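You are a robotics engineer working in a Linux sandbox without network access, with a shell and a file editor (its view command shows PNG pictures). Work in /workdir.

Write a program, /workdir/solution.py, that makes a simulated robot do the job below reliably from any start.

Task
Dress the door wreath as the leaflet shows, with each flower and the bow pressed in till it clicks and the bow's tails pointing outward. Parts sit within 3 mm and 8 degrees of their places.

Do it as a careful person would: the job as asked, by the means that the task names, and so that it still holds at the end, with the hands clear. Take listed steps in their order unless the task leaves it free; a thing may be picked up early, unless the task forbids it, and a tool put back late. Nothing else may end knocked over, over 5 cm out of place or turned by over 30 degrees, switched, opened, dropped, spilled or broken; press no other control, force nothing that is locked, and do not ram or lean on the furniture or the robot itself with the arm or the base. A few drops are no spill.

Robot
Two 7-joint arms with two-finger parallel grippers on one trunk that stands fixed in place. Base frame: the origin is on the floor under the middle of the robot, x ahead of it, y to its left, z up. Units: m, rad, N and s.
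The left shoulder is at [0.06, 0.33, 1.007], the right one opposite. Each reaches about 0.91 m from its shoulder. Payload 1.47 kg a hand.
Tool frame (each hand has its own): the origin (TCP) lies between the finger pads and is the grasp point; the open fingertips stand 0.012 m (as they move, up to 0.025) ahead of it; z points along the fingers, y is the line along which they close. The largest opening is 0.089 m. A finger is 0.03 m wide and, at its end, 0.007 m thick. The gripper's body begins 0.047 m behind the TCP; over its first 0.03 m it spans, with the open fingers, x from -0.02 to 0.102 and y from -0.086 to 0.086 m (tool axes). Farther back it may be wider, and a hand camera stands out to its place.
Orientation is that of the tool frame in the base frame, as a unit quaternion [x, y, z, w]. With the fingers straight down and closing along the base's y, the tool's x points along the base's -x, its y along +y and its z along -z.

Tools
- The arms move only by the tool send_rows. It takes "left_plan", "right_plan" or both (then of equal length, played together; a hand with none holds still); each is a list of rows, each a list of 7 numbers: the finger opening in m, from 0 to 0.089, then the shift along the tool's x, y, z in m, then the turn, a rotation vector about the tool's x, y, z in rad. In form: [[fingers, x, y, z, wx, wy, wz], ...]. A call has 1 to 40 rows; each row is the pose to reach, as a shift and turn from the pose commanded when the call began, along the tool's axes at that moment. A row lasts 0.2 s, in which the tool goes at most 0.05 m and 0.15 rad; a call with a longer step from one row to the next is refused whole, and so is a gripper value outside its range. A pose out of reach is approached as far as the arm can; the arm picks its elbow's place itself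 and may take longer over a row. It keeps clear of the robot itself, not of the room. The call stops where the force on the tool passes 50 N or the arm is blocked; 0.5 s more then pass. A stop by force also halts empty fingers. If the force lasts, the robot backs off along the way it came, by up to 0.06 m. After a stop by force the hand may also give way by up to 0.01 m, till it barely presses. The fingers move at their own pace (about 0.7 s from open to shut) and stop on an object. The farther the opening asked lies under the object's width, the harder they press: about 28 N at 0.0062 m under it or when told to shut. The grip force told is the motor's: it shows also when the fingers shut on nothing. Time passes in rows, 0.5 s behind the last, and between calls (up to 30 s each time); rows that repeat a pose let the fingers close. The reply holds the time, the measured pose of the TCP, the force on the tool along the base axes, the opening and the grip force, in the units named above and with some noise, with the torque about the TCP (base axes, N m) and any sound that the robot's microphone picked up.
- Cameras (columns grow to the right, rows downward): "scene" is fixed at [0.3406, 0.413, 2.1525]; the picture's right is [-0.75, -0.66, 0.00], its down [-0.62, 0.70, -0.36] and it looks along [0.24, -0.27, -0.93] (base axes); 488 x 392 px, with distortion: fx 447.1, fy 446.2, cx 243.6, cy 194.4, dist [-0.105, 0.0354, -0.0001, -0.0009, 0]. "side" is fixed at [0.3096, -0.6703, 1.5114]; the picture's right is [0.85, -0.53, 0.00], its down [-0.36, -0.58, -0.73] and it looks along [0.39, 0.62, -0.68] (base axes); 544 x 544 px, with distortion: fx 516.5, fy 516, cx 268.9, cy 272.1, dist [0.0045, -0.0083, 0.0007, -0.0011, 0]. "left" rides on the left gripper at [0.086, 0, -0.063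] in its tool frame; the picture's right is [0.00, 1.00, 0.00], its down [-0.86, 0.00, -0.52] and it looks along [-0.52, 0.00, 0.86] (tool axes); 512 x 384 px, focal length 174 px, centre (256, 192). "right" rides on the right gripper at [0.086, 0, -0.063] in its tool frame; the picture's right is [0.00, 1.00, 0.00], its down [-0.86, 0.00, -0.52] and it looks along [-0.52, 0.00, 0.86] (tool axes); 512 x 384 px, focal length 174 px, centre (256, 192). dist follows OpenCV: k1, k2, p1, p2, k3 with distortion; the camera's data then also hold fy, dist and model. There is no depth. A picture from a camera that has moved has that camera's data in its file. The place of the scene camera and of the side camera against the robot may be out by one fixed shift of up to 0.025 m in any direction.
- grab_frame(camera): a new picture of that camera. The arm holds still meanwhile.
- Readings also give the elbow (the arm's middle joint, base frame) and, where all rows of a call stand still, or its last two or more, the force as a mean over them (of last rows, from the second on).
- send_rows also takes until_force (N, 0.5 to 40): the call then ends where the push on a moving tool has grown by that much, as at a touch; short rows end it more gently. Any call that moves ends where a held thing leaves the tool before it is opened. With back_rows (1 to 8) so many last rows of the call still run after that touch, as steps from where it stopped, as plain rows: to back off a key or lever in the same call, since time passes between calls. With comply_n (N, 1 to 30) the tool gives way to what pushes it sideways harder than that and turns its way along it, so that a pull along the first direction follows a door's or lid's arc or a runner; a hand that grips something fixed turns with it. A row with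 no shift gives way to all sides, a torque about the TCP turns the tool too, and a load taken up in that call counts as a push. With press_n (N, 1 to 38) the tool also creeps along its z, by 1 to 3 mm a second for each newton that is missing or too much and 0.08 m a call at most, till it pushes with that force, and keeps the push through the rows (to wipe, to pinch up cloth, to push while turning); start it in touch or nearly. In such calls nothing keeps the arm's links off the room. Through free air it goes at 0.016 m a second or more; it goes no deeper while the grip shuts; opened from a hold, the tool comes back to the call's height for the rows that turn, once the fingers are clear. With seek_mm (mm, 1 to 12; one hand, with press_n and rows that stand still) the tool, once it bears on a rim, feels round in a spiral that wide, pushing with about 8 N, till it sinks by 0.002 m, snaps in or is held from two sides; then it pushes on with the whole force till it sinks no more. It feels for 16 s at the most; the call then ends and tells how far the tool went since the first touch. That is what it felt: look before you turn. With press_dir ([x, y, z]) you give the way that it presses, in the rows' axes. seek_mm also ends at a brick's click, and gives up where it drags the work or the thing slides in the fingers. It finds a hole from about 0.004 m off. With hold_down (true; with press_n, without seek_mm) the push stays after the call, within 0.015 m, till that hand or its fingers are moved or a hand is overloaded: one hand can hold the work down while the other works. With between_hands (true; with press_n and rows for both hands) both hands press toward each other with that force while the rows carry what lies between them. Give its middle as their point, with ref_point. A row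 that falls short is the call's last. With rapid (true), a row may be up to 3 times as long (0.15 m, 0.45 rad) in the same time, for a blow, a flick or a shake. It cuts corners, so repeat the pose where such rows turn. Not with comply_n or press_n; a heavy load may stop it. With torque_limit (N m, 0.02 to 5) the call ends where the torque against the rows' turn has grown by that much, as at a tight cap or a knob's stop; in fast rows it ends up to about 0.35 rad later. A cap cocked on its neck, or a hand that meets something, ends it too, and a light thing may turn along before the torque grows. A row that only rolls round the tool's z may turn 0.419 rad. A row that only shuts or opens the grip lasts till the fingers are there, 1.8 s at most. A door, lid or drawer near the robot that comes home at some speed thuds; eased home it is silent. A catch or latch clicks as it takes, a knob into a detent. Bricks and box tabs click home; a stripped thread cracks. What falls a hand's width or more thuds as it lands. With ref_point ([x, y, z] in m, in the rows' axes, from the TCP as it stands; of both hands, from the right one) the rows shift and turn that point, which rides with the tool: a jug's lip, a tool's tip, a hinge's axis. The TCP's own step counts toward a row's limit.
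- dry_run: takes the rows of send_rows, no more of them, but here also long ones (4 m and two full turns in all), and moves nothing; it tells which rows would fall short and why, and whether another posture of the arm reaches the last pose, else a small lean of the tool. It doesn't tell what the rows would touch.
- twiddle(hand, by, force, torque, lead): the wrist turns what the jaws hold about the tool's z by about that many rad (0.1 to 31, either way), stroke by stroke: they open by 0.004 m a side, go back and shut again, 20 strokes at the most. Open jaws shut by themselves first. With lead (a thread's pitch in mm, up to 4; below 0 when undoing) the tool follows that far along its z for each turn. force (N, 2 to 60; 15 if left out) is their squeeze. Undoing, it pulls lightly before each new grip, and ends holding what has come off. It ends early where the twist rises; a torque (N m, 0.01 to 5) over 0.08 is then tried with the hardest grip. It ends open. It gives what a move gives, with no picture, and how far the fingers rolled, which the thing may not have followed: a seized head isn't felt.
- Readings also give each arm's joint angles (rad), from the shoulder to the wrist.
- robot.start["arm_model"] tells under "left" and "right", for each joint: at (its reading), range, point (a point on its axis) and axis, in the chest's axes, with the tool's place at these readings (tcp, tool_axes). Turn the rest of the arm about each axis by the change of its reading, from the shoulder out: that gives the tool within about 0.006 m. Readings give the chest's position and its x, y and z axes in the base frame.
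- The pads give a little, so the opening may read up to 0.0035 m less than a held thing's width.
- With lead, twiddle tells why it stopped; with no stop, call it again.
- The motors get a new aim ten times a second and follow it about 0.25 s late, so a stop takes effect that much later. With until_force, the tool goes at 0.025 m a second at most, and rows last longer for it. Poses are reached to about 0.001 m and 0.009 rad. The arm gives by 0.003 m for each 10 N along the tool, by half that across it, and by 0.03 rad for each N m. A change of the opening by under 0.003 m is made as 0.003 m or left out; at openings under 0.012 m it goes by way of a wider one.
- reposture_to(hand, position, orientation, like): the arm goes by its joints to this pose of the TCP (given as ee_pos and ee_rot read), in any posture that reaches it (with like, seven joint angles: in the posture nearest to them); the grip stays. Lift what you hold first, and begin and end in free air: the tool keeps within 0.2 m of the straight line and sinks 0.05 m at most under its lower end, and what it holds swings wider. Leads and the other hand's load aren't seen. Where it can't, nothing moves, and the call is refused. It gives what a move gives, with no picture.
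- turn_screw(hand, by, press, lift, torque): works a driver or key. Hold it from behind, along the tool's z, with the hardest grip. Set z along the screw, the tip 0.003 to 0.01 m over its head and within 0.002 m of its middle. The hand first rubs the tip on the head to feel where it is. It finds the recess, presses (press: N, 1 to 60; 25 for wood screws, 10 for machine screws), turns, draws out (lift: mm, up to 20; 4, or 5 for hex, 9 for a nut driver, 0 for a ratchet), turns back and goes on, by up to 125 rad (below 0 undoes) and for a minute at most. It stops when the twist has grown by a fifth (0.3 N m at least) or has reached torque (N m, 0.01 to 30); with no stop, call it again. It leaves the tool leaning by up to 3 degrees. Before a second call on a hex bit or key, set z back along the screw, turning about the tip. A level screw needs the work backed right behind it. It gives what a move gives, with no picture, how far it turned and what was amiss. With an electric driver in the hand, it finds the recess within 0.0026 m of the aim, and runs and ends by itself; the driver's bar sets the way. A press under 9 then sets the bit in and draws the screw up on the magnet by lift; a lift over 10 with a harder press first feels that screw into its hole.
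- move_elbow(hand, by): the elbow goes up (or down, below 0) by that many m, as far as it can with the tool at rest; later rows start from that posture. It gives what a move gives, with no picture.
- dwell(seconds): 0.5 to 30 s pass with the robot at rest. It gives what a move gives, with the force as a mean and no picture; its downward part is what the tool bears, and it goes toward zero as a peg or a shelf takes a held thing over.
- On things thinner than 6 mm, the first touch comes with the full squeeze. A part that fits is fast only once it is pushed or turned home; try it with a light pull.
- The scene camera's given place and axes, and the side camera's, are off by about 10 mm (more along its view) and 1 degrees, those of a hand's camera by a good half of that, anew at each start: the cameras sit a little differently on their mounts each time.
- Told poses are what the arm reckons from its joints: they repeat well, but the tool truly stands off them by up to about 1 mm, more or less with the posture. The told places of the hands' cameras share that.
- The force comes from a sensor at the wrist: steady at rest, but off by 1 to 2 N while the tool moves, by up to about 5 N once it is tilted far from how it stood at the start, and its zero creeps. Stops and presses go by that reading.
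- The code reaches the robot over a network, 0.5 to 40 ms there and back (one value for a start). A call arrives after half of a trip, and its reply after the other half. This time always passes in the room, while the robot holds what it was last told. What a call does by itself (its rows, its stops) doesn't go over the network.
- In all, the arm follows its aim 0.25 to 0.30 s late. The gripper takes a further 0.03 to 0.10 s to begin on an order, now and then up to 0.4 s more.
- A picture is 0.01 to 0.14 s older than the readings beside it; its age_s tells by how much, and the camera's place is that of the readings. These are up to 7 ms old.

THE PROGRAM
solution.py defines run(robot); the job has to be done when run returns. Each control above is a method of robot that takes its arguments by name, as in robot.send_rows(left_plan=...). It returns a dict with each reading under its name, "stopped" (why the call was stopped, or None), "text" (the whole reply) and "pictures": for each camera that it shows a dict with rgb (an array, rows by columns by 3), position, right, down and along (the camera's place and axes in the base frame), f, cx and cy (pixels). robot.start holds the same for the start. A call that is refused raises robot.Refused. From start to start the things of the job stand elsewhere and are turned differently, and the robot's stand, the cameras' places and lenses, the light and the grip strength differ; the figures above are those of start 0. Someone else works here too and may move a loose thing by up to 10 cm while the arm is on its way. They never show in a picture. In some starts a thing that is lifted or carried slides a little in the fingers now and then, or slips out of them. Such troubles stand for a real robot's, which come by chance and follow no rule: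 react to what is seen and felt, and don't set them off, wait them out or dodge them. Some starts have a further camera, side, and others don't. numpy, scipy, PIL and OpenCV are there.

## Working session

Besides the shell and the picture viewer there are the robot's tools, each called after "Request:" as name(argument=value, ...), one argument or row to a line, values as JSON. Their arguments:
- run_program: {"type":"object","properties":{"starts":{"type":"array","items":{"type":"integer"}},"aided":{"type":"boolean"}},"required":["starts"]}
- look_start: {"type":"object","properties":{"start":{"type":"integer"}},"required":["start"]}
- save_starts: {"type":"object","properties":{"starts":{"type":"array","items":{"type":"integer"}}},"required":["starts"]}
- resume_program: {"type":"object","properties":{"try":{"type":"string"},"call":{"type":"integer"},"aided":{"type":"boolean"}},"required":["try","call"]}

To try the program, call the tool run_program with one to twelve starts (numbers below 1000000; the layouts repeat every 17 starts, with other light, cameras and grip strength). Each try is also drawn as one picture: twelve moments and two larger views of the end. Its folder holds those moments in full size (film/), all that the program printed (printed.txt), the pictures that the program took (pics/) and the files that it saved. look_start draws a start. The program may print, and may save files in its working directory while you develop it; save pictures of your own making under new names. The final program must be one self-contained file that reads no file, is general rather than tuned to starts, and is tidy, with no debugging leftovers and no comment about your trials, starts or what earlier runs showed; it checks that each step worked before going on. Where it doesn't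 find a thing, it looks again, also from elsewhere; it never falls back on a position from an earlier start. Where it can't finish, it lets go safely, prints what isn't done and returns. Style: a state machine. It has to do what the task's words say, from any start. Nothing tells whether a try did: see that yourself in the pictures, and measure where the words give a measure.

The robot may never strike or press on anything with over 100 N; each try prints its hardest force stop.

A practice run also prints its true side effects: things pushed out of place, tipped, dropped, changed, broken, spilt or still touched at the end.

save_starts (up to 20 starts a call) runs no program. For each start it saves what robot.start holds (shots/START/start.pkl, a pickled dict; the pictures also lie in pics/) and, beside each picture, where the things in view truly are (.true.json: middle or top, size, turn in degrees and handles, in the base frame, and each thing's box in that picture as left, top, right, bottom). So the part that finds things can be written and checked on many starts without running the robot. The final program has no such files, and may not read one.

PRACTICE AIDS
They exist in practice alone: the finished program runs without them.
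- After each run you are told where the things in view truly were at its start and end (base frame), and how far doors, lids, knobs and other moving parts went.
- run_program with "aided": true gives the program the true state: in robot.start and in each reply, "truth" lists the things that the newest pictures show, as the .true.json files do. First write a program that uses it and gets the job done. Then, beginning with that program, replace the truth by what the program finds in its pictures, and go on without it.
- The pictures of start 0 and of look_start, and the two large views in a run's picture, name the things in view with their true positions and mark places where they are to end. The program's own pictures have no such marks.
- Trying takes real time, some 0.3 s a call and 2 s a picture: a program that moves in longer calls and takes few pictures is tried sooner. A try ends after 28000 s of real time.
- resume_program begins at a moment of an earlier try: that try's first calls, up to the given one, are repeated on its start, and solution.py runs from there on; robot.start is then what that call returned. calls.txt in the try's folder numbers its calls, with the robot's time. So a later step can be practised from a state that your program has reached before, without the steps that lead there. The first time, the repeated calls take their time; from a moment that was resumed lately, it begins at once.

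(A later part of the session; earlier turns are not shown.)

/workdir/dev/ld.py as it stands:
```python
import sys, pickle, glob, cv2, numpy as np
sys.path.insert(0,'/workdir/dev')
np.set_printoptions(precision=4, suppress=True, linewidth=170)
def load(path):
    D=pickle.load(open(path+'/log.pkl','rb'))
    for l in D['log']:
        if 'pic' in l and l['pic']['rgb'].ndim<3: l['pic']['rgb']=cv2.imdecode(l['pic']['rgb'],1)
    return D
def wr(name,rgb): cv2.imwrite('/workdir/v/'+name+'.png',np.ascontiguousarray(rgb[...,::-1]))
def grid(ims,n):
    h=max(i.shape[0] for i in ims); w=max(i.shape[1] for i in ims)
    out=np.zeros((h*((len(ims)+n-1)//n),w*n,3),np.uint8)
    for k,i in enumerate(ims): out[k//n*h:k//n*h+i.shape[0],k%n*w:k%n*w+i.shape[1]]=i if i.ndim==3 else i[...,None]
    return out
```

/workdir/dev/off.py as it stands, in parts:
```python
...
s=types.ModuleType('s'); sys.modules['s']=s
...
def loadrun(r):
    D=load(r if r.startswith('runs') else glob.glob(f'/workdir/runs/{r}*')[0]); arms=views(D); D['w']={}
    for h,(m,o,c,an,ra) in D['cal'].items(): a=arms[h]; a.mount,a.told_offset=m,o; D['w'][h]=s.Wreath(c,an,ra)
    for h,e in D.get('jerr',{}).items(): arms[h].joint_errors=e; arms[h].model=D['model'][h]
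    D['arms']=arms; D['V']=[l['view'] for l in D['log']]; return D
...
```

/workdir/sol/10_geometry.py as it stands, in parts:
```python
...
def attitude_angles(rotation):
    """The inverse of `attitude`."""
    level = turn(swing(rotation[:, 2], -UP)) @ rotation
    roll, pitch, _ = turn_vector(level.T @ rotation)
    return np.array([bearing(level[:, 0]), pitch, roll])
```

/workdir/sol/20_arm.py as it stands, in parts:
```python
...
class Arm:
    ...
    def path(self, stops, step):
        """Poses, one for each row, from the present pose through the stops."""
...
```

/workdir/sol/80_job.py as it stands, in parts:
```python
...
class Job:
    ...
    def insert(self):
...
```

Request:
run_program(
  starts=[34,35,41,44,45,46,47,48],
  aided=true,
)

```text
start 34: the program ran to its end; ended at 1560 s after 1177 calls; force stops 0; side effects: none; picture: runs/025_start34/film.png
truly, at the start (base frame, m): leaf collar middle [0.744, 0.395, 0.745], turned -174.0 degrees; leaf collar middle [0.805, 0.279, 0.745], turned 67.0 degrees; leaf collar middle [0.745, -0.165, 0.745], turned -26.0 degrees; leaf collar middle [0.745, -0.265, 0.745], turned 4.0 degrees; blue ribbon bow middle [0.857, -0.39, 0.759], turned -55.0 degrees; purple paper rose middle [0.495, -0.254, 0.752], turned -128.0 degrees; red paper gerbera middle [0.653, 0.537, 0.758], turned 166.0 degrees; white paper daisy middle [0.636, 0.35, 0.762], turned -90.0 degrees; pink paper rose middle [0.636, -0.322, 0.766], turned -90.0 degrees; yellow paper gerbera middle [0.688, -0.474, 0.758], turned -115.0 degrees; white paper daisy middle [0.512, 0.248, 0.758], turned 43.0 degrees; white paper daisy middle [0.636, -0.178, 0.762], turned -90.0 degrees; yellow paper gerbera middle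 [0.86, 0.48, 0.758], turned 69.0 degrees; pink paper rose middle [0.591, 0.24, 0.766], turned 72.0 degrees; white paper daisy middle [0.517, -0.145, 0.758], turned 72.0 degrees; red paper gerbera middle [0.556, -0.376, 0.758], turned -77.0 degrees
truly, at the end (base frame, m): leaf collar middle [0.613, 0.151, 0.766], turned 161.0 degrees; leaf collar middle [0.771, 0.13, 0.766], turned 55.0 degrees; leaf collar middle [0.611, -0.046, 0.766], turned -16.0 degrees; leaf collar middle [0.769, -0.03, 0.766], turned 17.0 degrees; blue ribbon bow middle [0.548, 0.053, 0.767], turned -90.0 degrees; purple paper rose middle [0.573, -0.003, 0.77], turned -170.0 degrees; red paper gerbera middle [0.614, 0.151, 0.77], turned 131.0 degrees; white paper daisy middle [0.668, 0.171, 0.766], turned -105.0 degrees; pink paper rose middle [0.721, -0.062, 0.77], turned -84.0 degrees; yellow paper gerbera middle [0.769, -0.03, 0.77], turned -89.0 degrees; white paper daisy middle [0.797, 0.078, 0.766], turned 5.0 degrees; white paper daisy middle [0.664, -0.068, 0.766], turned -85.0 degrees; yellow paper gerbera middle [0.771, 0.129, 0.77], turned 37.0 degrees; pink paper rose middle [0.724, 0.163, 0.77], turned 64.0 degrees; white paper daisy middle [0.796, 0.021, 0.766], turned 117.0 degrees; red paper gerbera middle [0.611, -0.046, 0.77], turned -115.0 degrees
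left [-0.5 -0.8 -0.2] dF [0.1 0.  0.7] 
   grip True w0.015 asked 0.0145 gap 0.0172 f 5.9
  [1525] check r
   fit #223 q0.87 at [0.548 0.053 0.77 ] tilt 0 | err [-0.1  0.4  2. ] true tilt 0 yawerr 0.6
  [1534] press r
    [1544] heard: snap
   feel 17 True [0 0 0] left [ 0.6  0.5 18.9] dF [ 0.2 -0.6  1.5] 
  [1545] check r
   fit #225 q0.89 at [0.548 0.053 0.768] tilt 0 | err [0.4 0.2 1. ] true tilt 0 yawerr 0.8
  [1552] review r
  [1556] finish r
The wreath is dressed.
.                                                                                                                                                                                                                                                                                                                                                                                                                                                                                                                                                                                                                                                                                                                                                                                                                                                                                                                                                                                                                                                                                                                                                                                                                                                                                                                                                                                                                                                                                                                                                                                                                                                                                                                                                                                                                                                                                                                                                                                                    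                                                                            
real 1524 pictures 228

start 35: the program ran to its end; ended at 1618 s after 1223 calls; force stops 0; side effects: none; picture: runs/025_start35/film.png
truly, at the start (base frame, m): leaf collar middle [0.745, 0.468, 0.745], turned -179.0 degrees; leaf collar middle [0.778, 0.373, 0.745], turned -3.0 degrees; leaf collar middle [0.745, -0.065, 0.745], turned -26.0 degrees; leaf collar middle [0.729, -0.169, 0.745], turned -3.0 degrees; blue ribbon bow middle [0.62, -0.383, 0.759], turned 25.0 degrees; purple paper rose middle [0.54, -0.341, 0.752], turned 38.0 degrees; red paper gerbera middle [0.669, 0.639, 0.758], turned 76.0 degrees; white paper daisy middle [0.835, 0.474, 0.758], turned -58.0 degrees; pink paper rose middle [0.857, -0.099, 0.752], turned -63.0 degrees; yellow paper gerbera middle [0.544, -0.211, 0.762], turned -91.0 degrees; white paper daisy middle [0.631, 0.326, 0.753], turned 104.0 degrees; white paper daisy middle [0.621, -0.068, 0.762], turned -91.0 degrees; yellow paper gerbera middle [0.636, 0.522, 0.762], turned -90.0 degrees; pink paper rose middle [0.576, 0.326, 0.752], turned 5.0 degrees; white paper daisy middle [0.545, -0.067, 0.762], turned -91.0 degrees; red paper gerbera middle [0.621, -0.14, 0.762], turned -91.0 degrees
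truly, at the end (base frame, m): leaf collar middle [0.613, 0.251, 0.766], turned 162.0 degrees; leaf collar middle [0.771, 0.229, 0.766], turned -17.0 degrees; leaf collar middle [0.769, 0.071, 0.766], turned -22.0 degrees; leaf collar middle [0.611, 0.053, 0.766], turned 15.0 degrees; blue ribbon bow middle [0.548, 0.153, 0.767], turned -93.0 degrees; purple paper rose middle [0.573, 0.097, 0.77], turned 95.0 degrees; red paper gerbera middle [0.613, 0.251, 0.77], turned 40.0 degrees; white paper daisy middle [0.667, 0.271, 0.766], turned -83.0 degrees; pink paper rose middle [0.721, 0.038, 0.77], turned -79.0 degrees; yellow paper gerbera middle [0.769, 0.07, 0.77], turned -97.0 degrees; white paper daisy middle [0.797, 0.178, 0.766], turned 136.0 degrees; white paper daisy middle [0.664, 0.032, 0.766], turned -110.0 degrees; yellow paper gerbera middle [0.771, 0.23, 0.77], turned -111.0 degrees; pink paper rose middle [0.724, 0.263, 0.77], turned 81.0 degrees; white paper daisy middle [0.796, 0.121, 0.766], turned -87.0 degrees; red paper gerbera middle [0.611, 0.053, 0.77], turned -73.0 degrees
[-0.1  0.   0.3] 
   feel 3.1 False [-92   0   3] left [0.1 0.  0.4] dF [0.9 0.5 0.5] 
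  [1582] check r
   fit #234 q0.90 at [0.548 0.153 0.769] tilt 0 | err [-0.3 -0.1  1.5] true tilt 0 yawerr 0.8
  [1592] press r
    [1602] heard: snap
   feel 17 True [-1  0  0] left [-0.1  0.3 19.7] dF [ 0.1 -0.2  0. ] 
  [1603] check r
   fit #236 q0.90 at [0.548 0.153 0.768] tilt 0 | err [0.2 0.3 1.2] true tilt 0 yawerr 0.9
  [1610] review r
  [1614] finish r
The wreath is dressed.
.                                                                                                                                                                                                                                                                                                                                                                                                                                                                                                                                                                                                                                                                                                                                                                                                                                                                                                                                                                                                                                                                                                                                                                                                                                                                                                                                                                                                                                                                                                                                                                                                                                                                                                                                                                                                                                                                                                                                                                                                                                                                                
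real 1713 pictures 239

start 41: the program ran to its end; ended at 1568 s after 1193 calls; force stops 0; side effects: none; picture: runs/025_start41/film.png
truly, at the start (base frame, m): leaf collar middle [0.737, 0.412, 0.745], turned 151.0 degrees; leaf collar middle [0.792, 0.275, 0.745], turned 29.0 degrees; leaf collar middle [0.745, -0.165, 0.745], turned -26.0 degrees; leaf collar middle [0.754, -0.275, 0.745], turned 2.0 degrees; blue ribbon bow middle [0.937, -0.237, 0.759], turned 89.0 degrees; purple paper rose middle [0.568, -0.245, 0.766], turned -88.0 degrees; red paper gerbera middle [0.554, 0.518, 0.758], turned 24.0 degrees; white paper daisy middle [0.636, 0.35, 0.762], turned -90.0 degrees; pink paper rose middle [0.617, -0.392, 0.752], turned -170.0 degrees; yellow paper gerbera middle [0.57, -0.317, 0.762], turned -88.0 degrees; white paper daisy middle [0.56, 0.278, 0.762], turned -90.0 degrees; white paper daisy middle [0.641, -0.171, 0.762], turned -88.0 degrees; yellow paper gerbera middle [0.637, 0.469, 0.758], turned 106.0 degrees; pink paper rose middle [0.487, 0.357, 0.75], turned -173.0 degrees; white paper daisy middle [0.517, -0.182, 0.753], turned 106.0 degrees; red paper gerbera middle [0.705, -0.464, 0.758], turned -170.0 degrees
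truly, at the end (base frame, m): leaf collar middle [0.611, 0.148, 0.766], turned 128.0 degrees; leaf collar middle [0.77, 0.129, 0.766], turned 23.0 degrees; leaf collar middle [0.611, -0.05, 0.766], turned -14.0 degrees; leaf collar middle [0.77, -0.031, 0.766], turned 20.0 degrees; blue ribbon bow middle [0.548, 0.049, 0.767], turned -91.0 degrees; purple paper rose middle [0.573, -0.007, 0.77], turned -113.0 degrees; red paper gerbera middle [0.611, 0.148, 0.77], turned -14.0 degrees; white paper daisy middle [0.665, 0.168, 0.766], turned -104.0 degrees; pink paper rose middle [0.722, -0.063, 0.77], turned -144.0 degrees; yellow paper gerbera middle [0.769, -0.03, 0.77], turned -71.0 degrees; white paper daisy middle [0.796, 0.078, 0.766], turned -126.0 degrees; white paper daisy middle [0.796, 0.021, 0.766], turned -82.0 degrees; yellow paper gerbera middle [0.769, 0.129, 0.77], turned 151.0 degrees; pink paper rose middle [0.722, 0.161, 0.77], turned 151.0 degrees; white paper daisy middle [0.665, -0.07, 0.766], turned 127.0 degrees; red paper gerbera middle [0.611, -0.049, 0.77], turned -134.0 degrees
-0.   0.2 -0. ] dF [ 0.   0.  -0.1] 
   grip True w0.015 asked 0.0145 gap 0.0173 f 6.6
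  [1534] check r
   fit #230 q0.90 at [0.547 0.048 0.769] tilt 0 | err [ 0.5 -1.1  1. ] true tilt 0 yawerr 0.4
  [1542] press r
    [1552] heard: snap
   feel 17 True [0 0 0] left [ 0.7  0.4 18.8] dF [ 0.3 -0.4  0.8] 
  [1553] check r
   fit #232 q0.90 at [0.548 0.048 0.767] tilt 0 | err [-0.3 -0.8  0.2] true tilt 0 yawerr 0.3
  [1560] review r
  [1563] finish r
The wreath is dressed.
.                                                                                                                                                                                                                                                                                                                                                                                                                                                                                                                                                                                                                                                                                                                                                                                                                                                                                                                                                                                                                                                                                                                                                                                                                                                                                                                                                                                                                                                                                                                                                                                                                                                                                                                                                                                                                                                                                                                                                                                                                                                                                
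real 1571 pictures 235

start 44: the program ran to its end; ended at 1946 s after 1522 calls; force stops 0; side effects: dw daisy on the floor; picture: runs/025_start44/film.png
truly, at the start (base frame, m): leaf collar middle [0.839, 0.379, 0.745], turned -6.0 degrees; leaf collar middle [0.786, 0.266, 0.745], turned -68.0 degrees; leaf collar middle [0.745, -0.165, 0.745], turned -26.0 degrees; leaf collar middle [0.745, -0.265, 0.745], turned 4.0 degrees; blue ribbon bow middle [0.723, -0.355, 0.763], turned -90.0 degrees; purple paper rose middle [0.909, -0.354, 0.752], turned 73.0 degrees; red paper gerbera middle [0.652, 0.531, 0.758], turned -84.0 degrees; white paper daisy middle [0.516, 0.487, 0.758], turned -101.0 degrees; pink paper rose middle [0.598, -0.417, 0.752], turned 175.0 degrees; yellow paper gerbera middle [0.516, -0.268, 0.762], turned -54.0 degrees; white paper daisy middle [0.509, 0.253, 0.758], turned -39.0 degrees; white paper daisy middle [0.725, -0.472, 0.758], turned 15.0 degrees; yellow paper gerbera middle [0.636, 0.422, 0.762], turned -90.0 degrees; pink paper rose middle [0.742, 0.495, 0.752], turned 16.0 degrees; white paper daisy middle [0.549, -0.172, 0.762], turned -88.0 degrees; red paper gerbera middle [0.628, -0.242, 0.762], turned -88.0 degrees
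truly, at the end (base frame, m): leaf collar middle [0.611, 0.149, 0.766], turned -26.0 degrees; leaf collar middle [0.77, 0.131, 0.766], turned -81.0 degrees; leaf collar middle [0.613, -0.049, 0.766], turned -14.0 degrees; leaf collar middle [0.771, -0.028, 0.766], turned 19.0 degrees; blue ribbon bow middle [0.723, -0.355, 0.763], turned -90.0 degrees; purple paper rose middle [0.574, -0.006, 0.77], turned 57.0 degrees; red paper gerbera middle [0.611, 0.149, 0.77], turned -119.0 degrees; white paper daisy middle [0.796, 0.08, 0.766], turned -158.0 degrees; pink paper rose middle [0.724, -0.061, 0.77], turned -159.0 degrees; yellow paper gerbera middle [0.771, -0.028, 0.77], turned -36.0 degrees; white paper daisy middle [0.393, 0.076, 0.018], turned 29.0 degrees; white paper daisy middle [0.667, -0.068, 0.766], turned 42.0 degrees; yellow paper gerbera middle [0.769, 0.131, 0.77], turned -119.0 degrees; pink paper rose middle [0.722, 0.163, 0.77], turned 87.0 degrees; white paper daisy middle [0.797, 0.023, 0.766], turned -81.0 degrees; red paper gerbera middle [0.613, -0.048, 0.77], turned -73.0 degrees
 [1913] recover l
  [1918] inspect l
   fit #333 q0.46 at [0.665 0.169 0.752] tilt 0
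   fit #333 q0.47 at [0.665 0.169 0.752] tilt 0
  [1926] pick l
daisy, pick: there is no way to take it
  [1926] recover l
  [1930] inspect l
   fit #336 q0.47 at [0.664 0.169 0.752] tilt 0
   fit #336 q0.47 at [0.664 0.169 0.753] tilt 0
  [1938] pick l
daisy, pick: there is no way to take it
  [1938] recover l
  [1942] finish l
Not done: socket 3 lacks its daisy; socket 6 lacks its bow
.                                                                                                                                                                                                                                                                                                                                                                                                                                                                                                                                                                                                                                                                                                                                                                                                                                                                                                                                                                                                                                                                                                                                                                                                                                                                                                                                                                                                                                                                                                                                                                                                                                                                                                                                                                                                                                                                                                                                                                                                                                                                                
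real 1857 pictures 339

start 45: the program ran to its end; ended at 1436 s after 1113 calls; force stops 0; side effects: none; picture: runs/025_start45/film.png
truly, at the start (base frame, m): leaf collar middle [0.736, 0.39, 0.745], turned 91.0 degrees; leaf collar middle [0.747, 0.276, 0.745], turned -85.0 degrees; leaf collar middle [0.825, -0.174, 0.745], turned -3.0 degrees; leaf collar middle [0.852, -0.359, 0.745], turned -43.0 degrees; blue ribbon bow middle [0.559, -0.421, 0.759], turned 24.0 degrees; purple paper rose middle [0.564, -0.236, 0.766], turned -87.0 degrees; red paper gerbera middle [0.505, 0.458, 0.758], turned 119.0 degrees; white paper daisy middle [0.636, 0.35, 0.762], turned -90.0 degrees; pink paper rose middle [0.848, -0.267, 0.752], turned 1.0 degrees; yellow paper gerbera middle [0.521, -0.307, 0.758], turned 36.0 degrees; white paper daisy middle [0.485, 0.32, 0.758], turned -31.0 degrees; white paper daisy middle [0.636, -0.16, 0.762], turned -87.0 degrees; yellow paper gerbera middle [0.625, 0.502, 0.758], turned -105.0 degrees; pink paper rose middle [0.759, 0.519, 0.752], turned 75.0 degrees; white paper daisy middle [0.511, -0.177, 0.758], turned 35.0 degrees; red paper gerbera middle [0.651, -0.43, 0.758], turned 72.0 degrees
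truly, at the end (base frame, m): leaf collar middle [0.771, 0.129, 0.766], turned 73.0 degrees; leaf collar middle [0.612, 0.15, 0.766], turned -97.0 degrees; leaf collar middle [0.611, -0.047, 0.766], turned 16.0 degrees; leaf collar middle [0.769, -0.03, 0.766], turned -22.0 degrees; blue ribbon bow middle [0.548, 0.053, 0.767], turned -92.0 degrees; purple paper rose middle [0.573, -0.004, 0.77], turned -114.0 degrees; red paper gerbera middle [0.613, 0.15, 0.77], turned 92.0 degrees; white paper daisy middle [0.667, 0.17, 0.766], turned -105.0 degrees; pink paper rose middle [0.721, -0.062, 0.77], turned -108.0 degrees; yellow paper gerbera middle [0.769, -0.03, 0.77], turned 53.0 degrees; white paper daisy middle [0.797, 0.078, 0.766], turned -76.0 degrees; white paper daisy middle [0.664, -0.068, 0.766], turned -93.0 degrees; yellow paper gerbera middle [0.771, 0.129, 0.77], turned -135.0 degrees; pink paper rose middle [0.724, 0.163, 0.77], turned 171.0 degrees; white paper daisy middle [0.796, 0.021, 0.766], turned 60.0 degrees; red paper gerbera middle [0.611, -0.047, 0.77], turned 107.0 degrees
dF [-0.5 -1.1  1. ] 
   feel 3.1 False [-92  -1   5] left [0.5 0.3 0.5] dF [1.1 1.7 1.9] 
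  [1401] check r
   fit #215 q0.91 at [0.548 0.052 0.769] tilt 0 | err [-0.4  0.5  1.4] true tilt 0 yawerr 0.0
  [1411] press r
    [1420] heard: snap
   feel 17 True [0 0 0] left [ 0.4 -0.2 19.6] dF [0.4 0.2 0.7] 
  [1422] check r
   fit #217 q0.91 at [0.548 0.053 0.768] tilt 0 | err [-0.1 -0.4  1. ] true tilt 0 yawerr 0.0
  [1428] review r
  [1432] finish r
The wreath is dressed.
.                                                                                                                                                                                                                                                                                                                                                                                                                                                                                                                                                                                                                                                                                                                                                                                                                                                                                                                                                                                                                                                                                                                                                                                                                                                                                                                                                                                                                                                                                                                                                                                                                                                                                                                                                                                                                                                                                                                                                                                                                                                                                
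real 1329 pictures 220

start 46: the program ran to its end; ended at 1547 s after 1174 calls; force stops 0; side effects: none; picture: runs/025_start46/film.png
truly, at the start (base frame, m): leaf collar middle [0.834, 0.369, 0.745], turned 58.0 degrees; leaf collar middle [0.874, 0.229, 0.745], turned -176.0 degrees; leaf collar middle [0.745, -0.215, 0.745], turned -26.0 degrees; leaf collar middle [0.758, -0.323, 0.745], turned 15.0 degrees; blue ribbon bow middle [0.819, -0.447, 0.759], turned 160.0 degrees; purple paper rose middle [0.635, -0.45, 0.752], turned 160.0 degrees; red paper gerbera middle [0.548, 0.37, 0.762], turned -89.0 degrees; white paper daisy middle [0.794, 0.471, 0.758], turned -150.0 degrees; pink paper rose middle [0.655, -0.538, 0.752], turned -149.0 degrees; yellow paper gerbera middle [0.56, -0.372, 0.762], turned -90.0 degrees; white paper daisy middle [0.505, 0.292, 0.758], turned 84.0 degrees; white paper daisy middle [0.636, -0.228, 0.762], turned -90.0 degrees; yellow paper gerbera middle [0.706, 0.346, 0.758], turned 8.0 degrees; pink paper rose middle [0.607, 0.188, 0.766], turned -106.0 degrees; white paper daisy middle [0.51, -0.235, 0.753], turned 92.0 degrees; red paper gerbera middle [0.567, -0.51, 0.758], turned 14.0 degrees
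truly, at the end (base frame, m): leaf collar middle [0.611, 0.1, 0.766], turned 28.0 degrees; leaf collar middle [0.769, 0.082, 0.766], turned 166.0 degrees; leaf collar middle [0.612, -0.097, 0.766], turned -16.0 degrees; leaf collar middle [0.77, -0.078, 0.766], turned 39.0 degrees; blue ribbon bow middle [0.548, 0.001, 0.767], turned -90.0 degrees; purple paper rose middle [0.574, -0.055, 0.77], turned 168.0 degrees; red paper gerbera middle [0.611, 0.1, 0.77], turned -114.0 degrees; white paper daisy middle [0.665, 0.12, 0.766], turned 175.0 degrees; pink paper rose middle [0.723, -0.111, 0.77], turned -157.0 degrees; yellow paper gerbera middle [0.77, -0.078, 0.77], turned -70.0 degrees; white paper daisy middle [0.796, 0.03, 0.766], turned 36.0 degrees; white paper daisy middle [0.797, -0.027, 0.766], turned -77.0 degrees; yellow paper gerbera middle [0.769, 0.081, 0.77], turned -11.0 degrees; pink paper rose middle [0.722, 0.114, 0.77], turned -104.0 degrees; white paper daisy middle [0.666, -0.118, 0.766], turned 104.0 degrees; red paper gerbera middle [0.612, -0.098, 0.77], turned 59.0 degrees
.8 -0.6 -0.2] 
   feel 3.1 False [90 21 -2] left [-0.4  0.   0.9] dF [ 0.8  0.2 -0.8] 
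  [1515] check r
   fit #228 q0.89 at [0.547 0.    0.769] tilt 0 | err [-0.7  0.5  1.2] true tilt 0 yawerr 0.4
  [1522] press r
    [1531] heard: snap
   feel 17 True [0 0 0] left [ 0.4  1.5 19.3] dF [ 0.1 -0.2 -0.1] 
  [1532] check r
   fit #230 q0.89 at [0.548 0.001 0.768] tilt 0 | err [-0.3 -0.5  1.1] true tilt 0 yawerr 0.3
  [1539] review r
  [1543] finish r
The wreath is dressed.
.                                                                                                                                                                                                                                                                                                                                                                                                                                                                                                                                                                                                                                                                                                                                                                                                                                                                                                                                                                                                                                                                                                                                                                                                                                                                                                                                                                                                                                                                                                                                                                                                                                                                                                                                                                                                                                                                                                                                                                                                                                                                                
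real 1545 pictures 233

start 47: the program ran to its end; ended at 1811 s after 1418 calls; force stops 0; side effects: none; picture: runs/025_start47/film.png
truly, at the start (base frame, m): leaf collar middle [0.882, 0.251, 0.745], turned 34.0 degrees; leaf collar middle [0.75, 0.163, 0.745], turned -173.0 degrees; leaf collar middle [0.745, -0.265, 0.745], turned -26.0 degrees; leaf collar middle [0.729, -0.373, 0.745], turned 2.0 degrees; blue ribbon bow middle [0.755, -0.555, 0.759], turned -94.0 degrees; purple paper rose middle [0.49, -0.055, 0.752], turned 104.0 degrees; red paper gerbera middle [0.757, 0.434, 0.758], turned 39.0 degrees; white paper daisy middle [0.636, 0.25, 0.762], turned -90.0 degrees; pink paper rose middle [0.639, -0.418, 0.766], turned -87.0 degrees; yellow paper gerbera middle [0.563, -0.422, 0.762], turned -87.0 degrees; white paper daisy middle [0.493, 0.179, 0.758], turned -47.0 degrees; white paper daisy middle [0.523, -0.358, 0.762], turned -7.0 degrees; yellow paper gerbera middle [0.644, 0.426, 0.758], turned 79.0 degrees; pink paper rose middle [0.703, 0.295, 0.752], turned 85.0 degrees; white paper daisy middle [0.643, -0.549, 0.758], turned 69.0 degrees; red paper gerbera middle [0.52, -0.287, 0.762], turned -164.0 degrees
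truly, at the end (base frame, m): leaf collar middle [0.77, 0.03, 0.766], turned 9.0 degrees; leaf collar middle [0.612, 0.051, 0.766], turned 171.0 degrees; leaf collar middle [0.611, -0.147, 0.766], turned -78.0 degrees; leaf collar middle [0.769, -0.129, 0.766], turned 15.0 degrees; blue ribbon bow middle [0.667, -0.098, 0.768], turned 4.0 degrees; purple paper rose middle [0.573, -0.104, 0.77], turned -13.0 degrees; red paper gerbera middle [0.612, 0.05, 0.77], turned 3.0 degrees; white paper daisy middle [0.666, 0.07, 0.766], turned -90.0 degrees; pink paper rose middle [0.722, -0.161, 0.77], turned -64.0 degrees; yellow paper gerbera middle [0.769, -0.129, 0.77], turned -60.0 degrees; white paper daisy middle [0.797, -0.021, 0.766], turned -73.0 degrees; white paper daisy middle [0.796, -0.078, 0.766], turned -124.0 degrees; yellow paper gerbera middle [0.77, 0.03, 0.77], turned 50.0 degrees; pink paper rose middle [0.723, 0.063, 0.77], turned 169.0 degrees; white paper daisy middle [0.665, -0.168, 0.766], turned 92.0 degrees; red paper gerbera middle [0.611, -0.147, 0.77], turned -153.0 degrees
 pick: there is no way to take it
  [1783] recover r
  [1787] inspect r
   fit #286 q0.83 at [ 0.667 -0.097  0.768] tilt 179 | err [ 0.1  0.7 -0.2] true tilt 180 yawerr 179.7
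  [1794] pick r
bow, pick: there is no way to take it
  [1794] recover r
  [1799] inspect r
   fit #289 q0.83 at [ 0.667 -0.097  0.768] tilt 178 | err [-0.   0.6  0.1] true tilt 180 yawerr 179.8
  [1806] pick r
bow, pick: there is no way to take it
  [1806] finish r
Not done: socket 6 lacks its bow
.                                                                                                                                                                                                                                                                                                                                                                                                                                                                                                                                                                                                                                                                                                                                                                                                                                                                                                                                                                                                                                                                                                                                                                                                                                                                                                                                                                                                                                                                                                                                                                                                                                                                                                                                                                                                                                                                                                                                                                                                                                                                                
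real 1819 pictures 292

start 48: the program ran to its end; ended at 1513 s after 1150 calls; force stops 0; side effects: none; picture: runs/025_start48/film.png
truly, at the start (base frame, m): leaf collar middle [0.744, 0.359, 0.745], turned 25.0 degrees; leaf collar middle [0.745, 0.173, 0.745], turned -176.0 degrees; leaf collar middle [0.776, -0.272, 0.745], turned -27.0 degrees; leaf collar middle [0.914, -0.298, 0.745], turned 45.0 degrees; blue ribbon bow middle [0.682, -0.556, 0.759], turned 11.0 degrees; purple paper rose middle [0.521, -0.517, 0.752], turned 178.0 degrees; red paper gerbera middle [0.513, 0.274, 0.758], turned -13.0 degrees; white paper daisy middle [0.849, 0.241, 0.758], turned -167.0 degrees; pink paper rose middle [0.813, -0.596, 0.752], turned -24.0 degrees; yellow paper gerbera middle [0.54, -0.403, 0.762], turned -97.0 degrees; white paper daisy middle [0.692, 0.25, 0.753], turned -57.0 degrees; white paper daisy middle [0.727, -0.363, 0.758], turned 8.0 degrees; yellow paper gerbera middle [0.55, 0.396, 0.758], turned -75.0 degrees; pink paper rose middle [0.695, 0.467, 0.752], turned -105.0 degrees; white paper daisy middle [0.556, -0.26, 0.762], turned -97.0 degrees; red paper gerbera middle [0.623, -0.341, 0.762], turned -97.0 degrees
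truly, at the end (base frame, m): leaf collar middle [0.77, 0.03, 0.766], turned 2.0 degrees; leaf collar middle [0.612, 0.05, 0.766], turned 169.0 degrees; leaf collar middle [0.612, -0.148, 0.766], turned -16.0 degrees; leaf collar middle [0.77, -0.128, 0.766], turned 50.0 degrees; blue ribbon bow middle [0.548, -0.048, 0.767], turned -92.0 degrees; purple paper rose middle [0.574, -0.104, 0.77], turned 179.0 degrees; red paper gerbera middle [0.612, 0.05, 0.77], turned -26.0 degrees; white paper daisy middle [0.797, -0.02, 0.766], turned 148.0 degrees; pink paper rose middle [0.722, -0.161, 0.77], turned 69.0 degrees; yellow paper gerbera middle [0.77, -0.129, 0.77], turned -68.0 degrees; white paper daisy middle [0.666, 0.07, 0.766], turned -41.0 degrees; white paper daisy middle [0.665, -0.168, 0.766], turned 21.0 degrees; yellow paper gerbera middle [0.77, 0.03, 0.77], turned -63.0 degrees; pink paper rose middle [0.723, 0.063, 0.77], turned 162.0 degrees; white paper daisy middle [0.796, -0.078, 0.766], turned -69.0 degrees; red paper gerbera middle [0.612, -0.148, 0.77], turned -87.0 degrees
0.1] 
   feel 3.1 False [-91  -1   2] left [-0.  -0.2  0.4] dF [ 0.6 -0.1  0.2] 
  [1479] check r
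   fit #224 q0.88 at [ 0.548 -0.048  0.769] tilt 0 | err [-0.3 -0.5  1.4] true tilt 0 yawerr 0.6
  [1488] press r
    [1497] heard: snap
   feel 17 True [0 0 0] left [ 0.5  0.7 19.1] dF [ 0.  -1.   1.2] 
  [1498] check r
   fit #226 q0.88 at [ 0.548 -0.048  0.768] tilt 0 | err [-0.3 -0.3  0.9] true tilt 0 yawerr 0.8
  [1505] review r
  [1509] finish r
The wreath is dressed.
.                                                                                                                                                                                                                                                                                                                                                                                                                                                                                                                                                                                                                                                                                                                                                                                                                                                                                                                                                                                                                                                                                                                                                                                                                                                                                                                                                                                                                                                                                                                                                                                                                                                                                                                                                                                                                                                                                                                                                                                                                                                                                
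real 1498 pictures 229
```

```bash
cd /workdir
python dev/brief.py 025 | grep -v -E "^\[[0-9]+\] [a-z ]+ [0-9]+: (R )?f\S+ (T )?g[0-9]+ (R )?h\S+ (R )?L\S+ x?-o (R )?f\S+ (snap p8 )?$" | cut -c1-520
```

```text
# 025_start34
R R 
[498] red gerbera 8: f.95 <[523] stopped in row 3 (right hand): the held thing lef> g8 h.79 L.70 -o f.95 snap p8 
[580] yellow gerbera 1: f.93 g8 h.75 R L.76 -Xo f.89 snap p8 
[815] purple rose 5: f.88t61 g4 h.76 R R! U L.53 -o f.83 snap p8 
[1400] bow 6: f.91 y0.1 g8 h.70 R L.33 {insert: it has slid in the fingers on the way} h.70 L.21 -o f.88 y-0.1 ALIGN g6 f.87 y0.6 snap p17 f.89 y0.8 REVIEW {The wreath is dressed.} {.} {real 1524 pictures 228} 
# 025_start35
R R 
[220] collar 4: f.84 g17 h.62 R L.59 xL.93 xL.88 xL.91 xL.90 -o f.78 
[310] collar 11: f.82 T g17 h.61 L.49 -Xo f.77 
[377] collar 8: f.81 {pick: it is no longer where it was seen} f.82 g18 h.76 L.53 -o f.78 
[454] yellow gerbera 11: f.94 <[474] stopped in row 3 (right hand): the held thing lef> g10 h.79 L.69 -o f.88 snap p8 
[530] red gerbera 8: f.95 g10 h.77 L.79 xL.98 xL.98 xL.97 x-XL.92 f.95 snap p8 
[626] yellow gerbera 1: f.94 g11 h.70 L.88 xL.99 xxL.93 x-XXXL.80 f.90 snap p8 
[880] purple rose 5: f.87t60 g9 h.77 R! U L.75 -o f.86 snap p8 
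[1061] purple rose 7: f.87t61 g9 R h.70 R R! R U L.52 -o f.84 snap p8 
[1160] daisy 12: f.85 T g11 h.86 R L.66 xL.99 x-o f.84 snap p8 
[1415] daisy 3: f.87t11 g11 h.74 L.77 xL.99 xL.99 xL.99 xx-o f.89 snap p8 
[1515] bow 6: f.88 y0.3 g10 h.73 R L.70 -o f.90 y0.8 snap p17 f.90 y0.9 REVIEW {The wreath is dressed.} {.} {real 1713 pictures 239} 
# 025_start41
R R! 
[214] collar 4: f.88 g18 h.72 R L.64 xL.88 xL.84 xL.89 -o f.79 
[434] yellow gerbera 11: f.95 <[455] stopped in row 3 (right hand): the held thing lef> g7 h.85 L.73 -o f.90 snap p8 
[585] yellow gerbera 1: f.95 {pick: it is no longer where it was seen} f.90t46 g5 R! U h.67 R L.90 -o f.91 snap p8 
[1155] daisy 9: f.88t51 g7 R! U h.84 L.84 -o f.96 snap p8 
[1409] bow 6: f.92 y-0.4 g7 h.75 L.22 {insert: it has slid in the fingers on the way} h.84 L.15 -o f.91 y0.1 ALIGN g7 f.90 y0.4 snap p17 f.90 y0.3 REVIEW {The wreath is dressed.} {.} {real 1571 pictures 235} 
# 025_start44
R 
[511] red gerbera 8: f.94 g8 h.76 L.69 -Xo f.94 snap p8 
[590] yellow gerbera 1: f.94 <[614] stopped in row 3 (left hand): the held thing left> g9 h.75 L.78 -o f.89 snap p8 
[837] purple rose 5: f.84t59 T {pick: the fingers met something on the way down} f.85t60 T {pick: the fingers met something on the way down} f.85t60 T {pick: the fingers met something on the way down} f.84t60 T {pick: the fingers met something on the way down} f.85t59 T {pick: the fingers met something on the way down} f.84t60 T g9 h.74 L.68 -o f.84 snap p8 
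[1039] pink rose 10: f.87t60 g9 h.72 R L.55 -Xo f.87 snap p8 
[1210] daisy 12: f.86 g10 h.80 L.52 xL.93 xx-o f.84 snap p8 
[1378] daisy 0: f.84 thud thud {pick: it is no longer where it was seen} f.00t44 {inspect: the close pictures do not show it} 
[1409] daisy 0: f.83 g10 h.84 L.81 xL.99 xL.99 xxL.98 -Xo f.86 snap p8 
[1514] daisy 3: f.43 {inspect: the close pictures do not show it} 
[1548] daisy 3: f.44 {inspect: the close pictures do not show it} 
[1587] daisy 3: f.49 f.50 {pick: there is no way to take it} f.48 f.48 {pick: there is no way to take it} f.45 f.46 {pick: there is no way to take it} f.47 f.47 {pick: there is no way to take it} f.46 f.46 {pick: there is no way to take it} f.46 f.46 {pick: there is no way to take it} f.45 f.45 {inspect: the close pictures do not show it} 
[1700] daisy 3: f.44 {inspect: the close pictures do not show it} 
[1710] daisy 3: f.42 {inspect: the close pictures do not show it} 
[1743] daisy 3: f.43 {inspect: the close pictures do not show it} 
[1781] daisy 3: f.44 {inspect: the close pictures do not show it} 
[1818] daisy 3: f.47 f.48 {pick: there is no way to take it} f.46 f.45 {pick: there is no way to take it} f.48 f.48 {pick: there is no way to take it} f.45 f.45 {pick: there is no way to take it} f.47 f.46 {pick: there is no way to take it} f.47 f.48 {pick: there is no way to take it} f.47 f.46 {pick: there is no way to take it} f.45 f.45 {pick: there is no way to take it} f.46 f.47 {pick: there is no way to take it} f.47 f.47 {pick: there is no way to take it} {Not done: socket 3 lacks its daisy; socket 6 lac} {.}
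# 025_start45
R R 
[706] pink rose 2: f.61t63 g10 h.73 R R L.54 -o f.82 snap p8 
[1333] bow 6: f.92 y0.5 g9 h.76 L.80 x-o f.91 y0.0 snap p17 f.91 y0.0 REVIEW {The wreath is dressed.} {.} {real 1329 pictures 220} 
# 025_start46
R R 
[229] collar 4: f.84 g17 h.72 R L.31 {insert: it has slid in the fingers on the way} h.62 L.21 -o f.78 
[599] yellow gerbera 1: f.92 g8 h.83 R L.62 xx-o f.89 snap p8 
[1084] daisy 12: f.92 <[1106] stopped in row 3 (right hand): the held thing le> g6 h.82 L.62 -o f.92 snap p8 
[1238] daisy 0: f.85 g9 h.82 R L.65 xL.00 xL.00 xL.00 x-o f.87 snap p8 
[1420] bow 6: f.90 y1.0 g7 h.71 L.01 {insert: it has slid in the fingers on the way} h.70 L.21 -Xo f.89 y0.4 snap p17 f.89 y0.3 REVIEW {The wreath is dressed.} {.} {real 1545 pictures 233} 
# 025_start47
R R 
[363] collar 8: f.85 g18 <[385] stopped in row 5 (right hand): the held thing lef> {pick: stopped in row 5 (right hand): the held th} f.86 g18 <[421] stopped in row 14 (right hand): the held thing le> {measure: stopped in row 14 (right hand): the hel} f.82t20 g17 h.72 L.80 -o f.80 
[638] yellow gerbera 1: f.93 g10 h.83 R L.82 xxx-o f.90 snap p8 
[797] pink rose 2: f.83t59 g7 h.74 R R! R U L.52 -o f.86 snap p8 
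[892] purple rose 5: f.81 g6 h.72 R L.76 -Xo f.85 snap p8 
[973] pink rose 10: f.89 g8 h.80 L.15 {insert: it has slid in the fingers on the way} h.80 L.76 -o f.88 snap p8 
[1406] daisy 3: f.93 g10 h.81 R L.72 -Xo f.93 snap p8 
[1486] bow 6: f.93 y-0.2 g10 <[1516] stopped in row 4 (right hand): the held thing le> {measure: stopped in row 4 (right hand): the held} f.86t179 y179.8 g10 STAGE R! R U T f.82t178 y179.9 {pick: there is no way to take it} f.83t178 y179.8 {pick: there is no way to take it} f.83t178 y179.8 {pick: there is no way to take it} f.83t179 y179.9 {pick: there is no way to take it} f.82t178 y179.8 {pick: there is no way to take it} f.83t179 y179.8 {pick: there is no way to take it} f.83t178 y179.8 {pick: there is no way to
# 025_start48
R R 
[218] collar 4: f.87 g18 h.68 R L.60 xL.94 xL.93 xL.94 xL.95 -o f.80 
[314] collar 11: f.86 {pick: it is no longer where it was seen} f.84 T g18 h.59 L.50 -o f.78 
[769] pink rose 2: f.88t60 g6 h.70 R R L.57 -o f.86 snap p8 
[1016] purple rose 7: f.88t62 g12 h.79 L.54 x-XL.93 f.86 snap p8 
[1411] bow 6: f.89 y-0.2 g6 h.73 L.63 -o f.88 y0.6 snap p17 f.88 y0.8 REVIEW {The wreath is dressed.} {.} {real 1498 pictures 229} 
```

```bash
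cd /workdir && grep -n -A26 "^\[1378\]" runs/025_start44/printed.txt | cut -c1-200; grep -n -A32 "^\[837\]" runs/025_start44/printed.txt | cut -c1-160;  awk '$2>=1375 && $2<=1410' runs/025_start44/calls.txt | tr '\n' ';'; python - <<'E'
import sys; sys.path.insert(0,'dev')
from off import *
D=loadrun('025_start44')
ims=[]
for n,l in enumerate(D['log']):
    if 1376<l['time']<1405:
        print(n,l['tag'],l['side'],l['time'],l['tool'][:3,3].round(3),np.degrees(s.attitude_angles(l['tool'][:3,:3])).round(),l['gap'],[ (t['centre'],t['tilt']) for t in l['truth'] if 'daisy' in t['name']]); ims.append(l['pic']['rgb'])
wr('a',grid(ims[:6],3))
E
```

```text
285:[1378] == daisy 0
286-  [1378] inspect r
287-   fit #205 q0.84 at [0.509 0.252 0.758] tilt 0 | err [ 0.2 -0.8  0.5] true tilt 0
288-  [1390] pick l
289-    [1395] heard: thud
290-    [1397] heard: thud
291-daisy, pick: it is no longer where it was seen
292-  [1397] recover l
293-  [1398] inspect l
294-   fit #209 q0.00 at [0.501 0.255 0.742] tilt 44
295-daisy, inspect: the close pictures do not show it
296-  [1407] recover l
297-[1409] == daisy 0
298-  [1409] inspect l
299-   fit #212 q0.83 at [0.516 0.487 0.758] tilt 0 | err [ 0.1 -0.1  0.4] true tilt 0
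300-  [1418] pick l
301-   feel 2.0 False [ 9 20  0] left [-0.3 -0.2 -0.1] dF [ 0.4 -0.3  0.1] 
302-   grip True w0.0433 asked 0.0397 gap 0.0428 f 9.8
303-  [1433] measure l
304-   held #216 q[0.88, 0.84, 0.85] foot moved [-0.4  0.4 -1.2] turned [-0. -2. -0.] at [0.558 0.105 0.873] tilt 24 | err [ 0.2 -1.4  1.6] true tilt 22
305-  [1451] insert l
306-   socket [0.7969 0.0786 0.7668] moved [ 1.3 -1.2  0. ] [0.6803 0.0501 0.7668] -0.002
307-   like 0.81
308-   feel 3.0 True [-48  22   0] left [-0.9 -0.2  2.4] dF [-0.3  0.2 -0.3] 
309-   like 0.99
310-   feel 3.0 True [-48  22   0] left [-0.9 -0.2  4.2] dF [-1.   0.   0.4] 
311-   like 0.99
159:[837] == purple rose 5
160-  [837] inspect l
161-   fit #129 q0.84 at [0.69  0.273 0.751] tilt 59
162-  [846] pick l
163-   feel 2.0 True [-76  50 -25] left [1.2 0.9 3.2] dF [-0.3  0.   0.8] 
164-purple rose, pick: the fingers met something on the way down
165-  [857] recover l
166-  [859] inspect l
167-   fit #133 q0.85 at [0.69  0.273 0.751] tilt 60
168-  [869] pick l
169-   feel 2.0 True [-77  50 -25] left [1.2 0.1 3.6] dF [-0.1 -0.2  0.4] 
170-purple rose, pick: the fingers met something on the way down
171-  [880] recover l
172-  [882] inspect l
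173-   fit #137 q0.85 at [0.69  0.273 0.751] tilt 60
174-  [892] pick l
175-   feel 2.0 True [-77  45 -20] left [ 1.3 -0.6  5.2] dF [-0.2  0.1  0.7] 
176-purple rose, pick: the fingers met something on the way down
177-  [904] recover l
178-  [905] inspect l
179-   fit #141 q0.84 at [0.69  0.273 0.751] tilt 60
180-  [915] pick l
181-   feel 2.0 True [-76  50 -25] left [ 0.6 -0.7  3.6] dF [-0.4  0.2  0.4] 
182-purple rose, pick: the fingers met something on the way down
183-  [927] recover l
184-  [928] inspect l
185-   fit #145 q0.85 at [0.69  0.273 0.751] tilt 59
186-  [938] pick l
187-   feel 2.0 True [-76  50 -25] left [ 1.8 -0.1  3.7] dF [-0.1  0.1  0.9] 
188-purple rose, pick: the fingers met something on the way down
189-  [950] recover l
190-  [952] inspect l
191-   fit #149 q0.84 at [0.69  0.273 0.751] tilt 60
1006 1376.4 s send_rows;1007 1377.6 s send_rows;1008 1377.9 s dry_run;1009 1381.7 s send_rows;1010 1383.5 s send_rows;1011 1383.5 s dry_run;1012 1385.8 s send_rows;1013 1385.8 s grab_frame;1014 1385.9 s dry_run;1015 1387.9 s send_rows;1016 1387.9 s grab_frame;1017 1388.0 s dry_run;1018 1390.2 s send_rows;1019 1390.3 s grab_frame;1020 1393.0 s dry_run;1021 1395.3 s send_rows;1022 1396.9 s send_rows;1023 1396.9 s grab_frame;1024 1398.5 s send_rows;1025 1400.1 s send_rows;1026 1400.2 s dry_run;1027 1402.2 s send_rows;1028 1402.2 s grab_frame;1029 1402.3 s dry_run;1030 1404.3 s send_rows;1031 1404.3 s grab_frame;1032 1404.4 s dry_run;1033 1406.6 s send_rows;1034 1406.7 s grab_frame;1035 1409.1 s send_rows;205 inspect left 1385.8 [0.392 0.267 0.849] [-10.  20.  -0.] 0.0888 [([0.516, 0.487, 0.758], 0), ([0.509, 0.253, 0.758], 0), ([0.666, -0.069, 0.766], 0), ([0.797, 0.022, 0.766], 0)]
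206 inspect left 1387.9 [0.475 0.329 0.849] [-10.  20.  -0.] 0.0888 [([0.516, 0.487, 0.758], 0), ([0.509, 0.253, 0.758], 0), ([0.666, -0.069, 0.766], 0), ([0.797, 0.022, 0.766], 0)]
207 inspect left 1390.2 [0.451 0.192 0.849] [-10.  20.   0.] 0.0888 [([0.516, 0.487, 0.758], 0), ([0.509, 0.253, 0.758], 0), ([0.666, -0.069, 0.766], 0), ([0.797, 0.022, 0.766], 0)]
208 pick left 1396.9 [0.504 0.253 0.819] [-10.  20.   0.] 0.0568 [([0.516, 0.487, 0.758], 0), ([0.393, 0.076, 0.018], 180), ([0.666, -0.069, 0.766], 0), ([0.797, 0.022, 0.766], 0)]
209 inspect left 1402.2 [0.39  0.273 0.848] [-10.  20.   0.] 0.0888 [([0.516, 0.487, 0.758], 0), ([0.393, 0.076, 0.018], 180), ([0.666, -0.069, 0.766], 0), ([0.797, 0.022, 0.766], 0)]
210 inspect left 1404.3 [0.473 0.329 0.85 ] [-10.  20.  -0.] 0.0888 [([0.516, 0.487, 0.758], 0), ([0.393, 0.076, 0.018], 180), ([0.666, -0.069, 0.766], 0), ([0.797, 0.022, 0.766], 0)]
```

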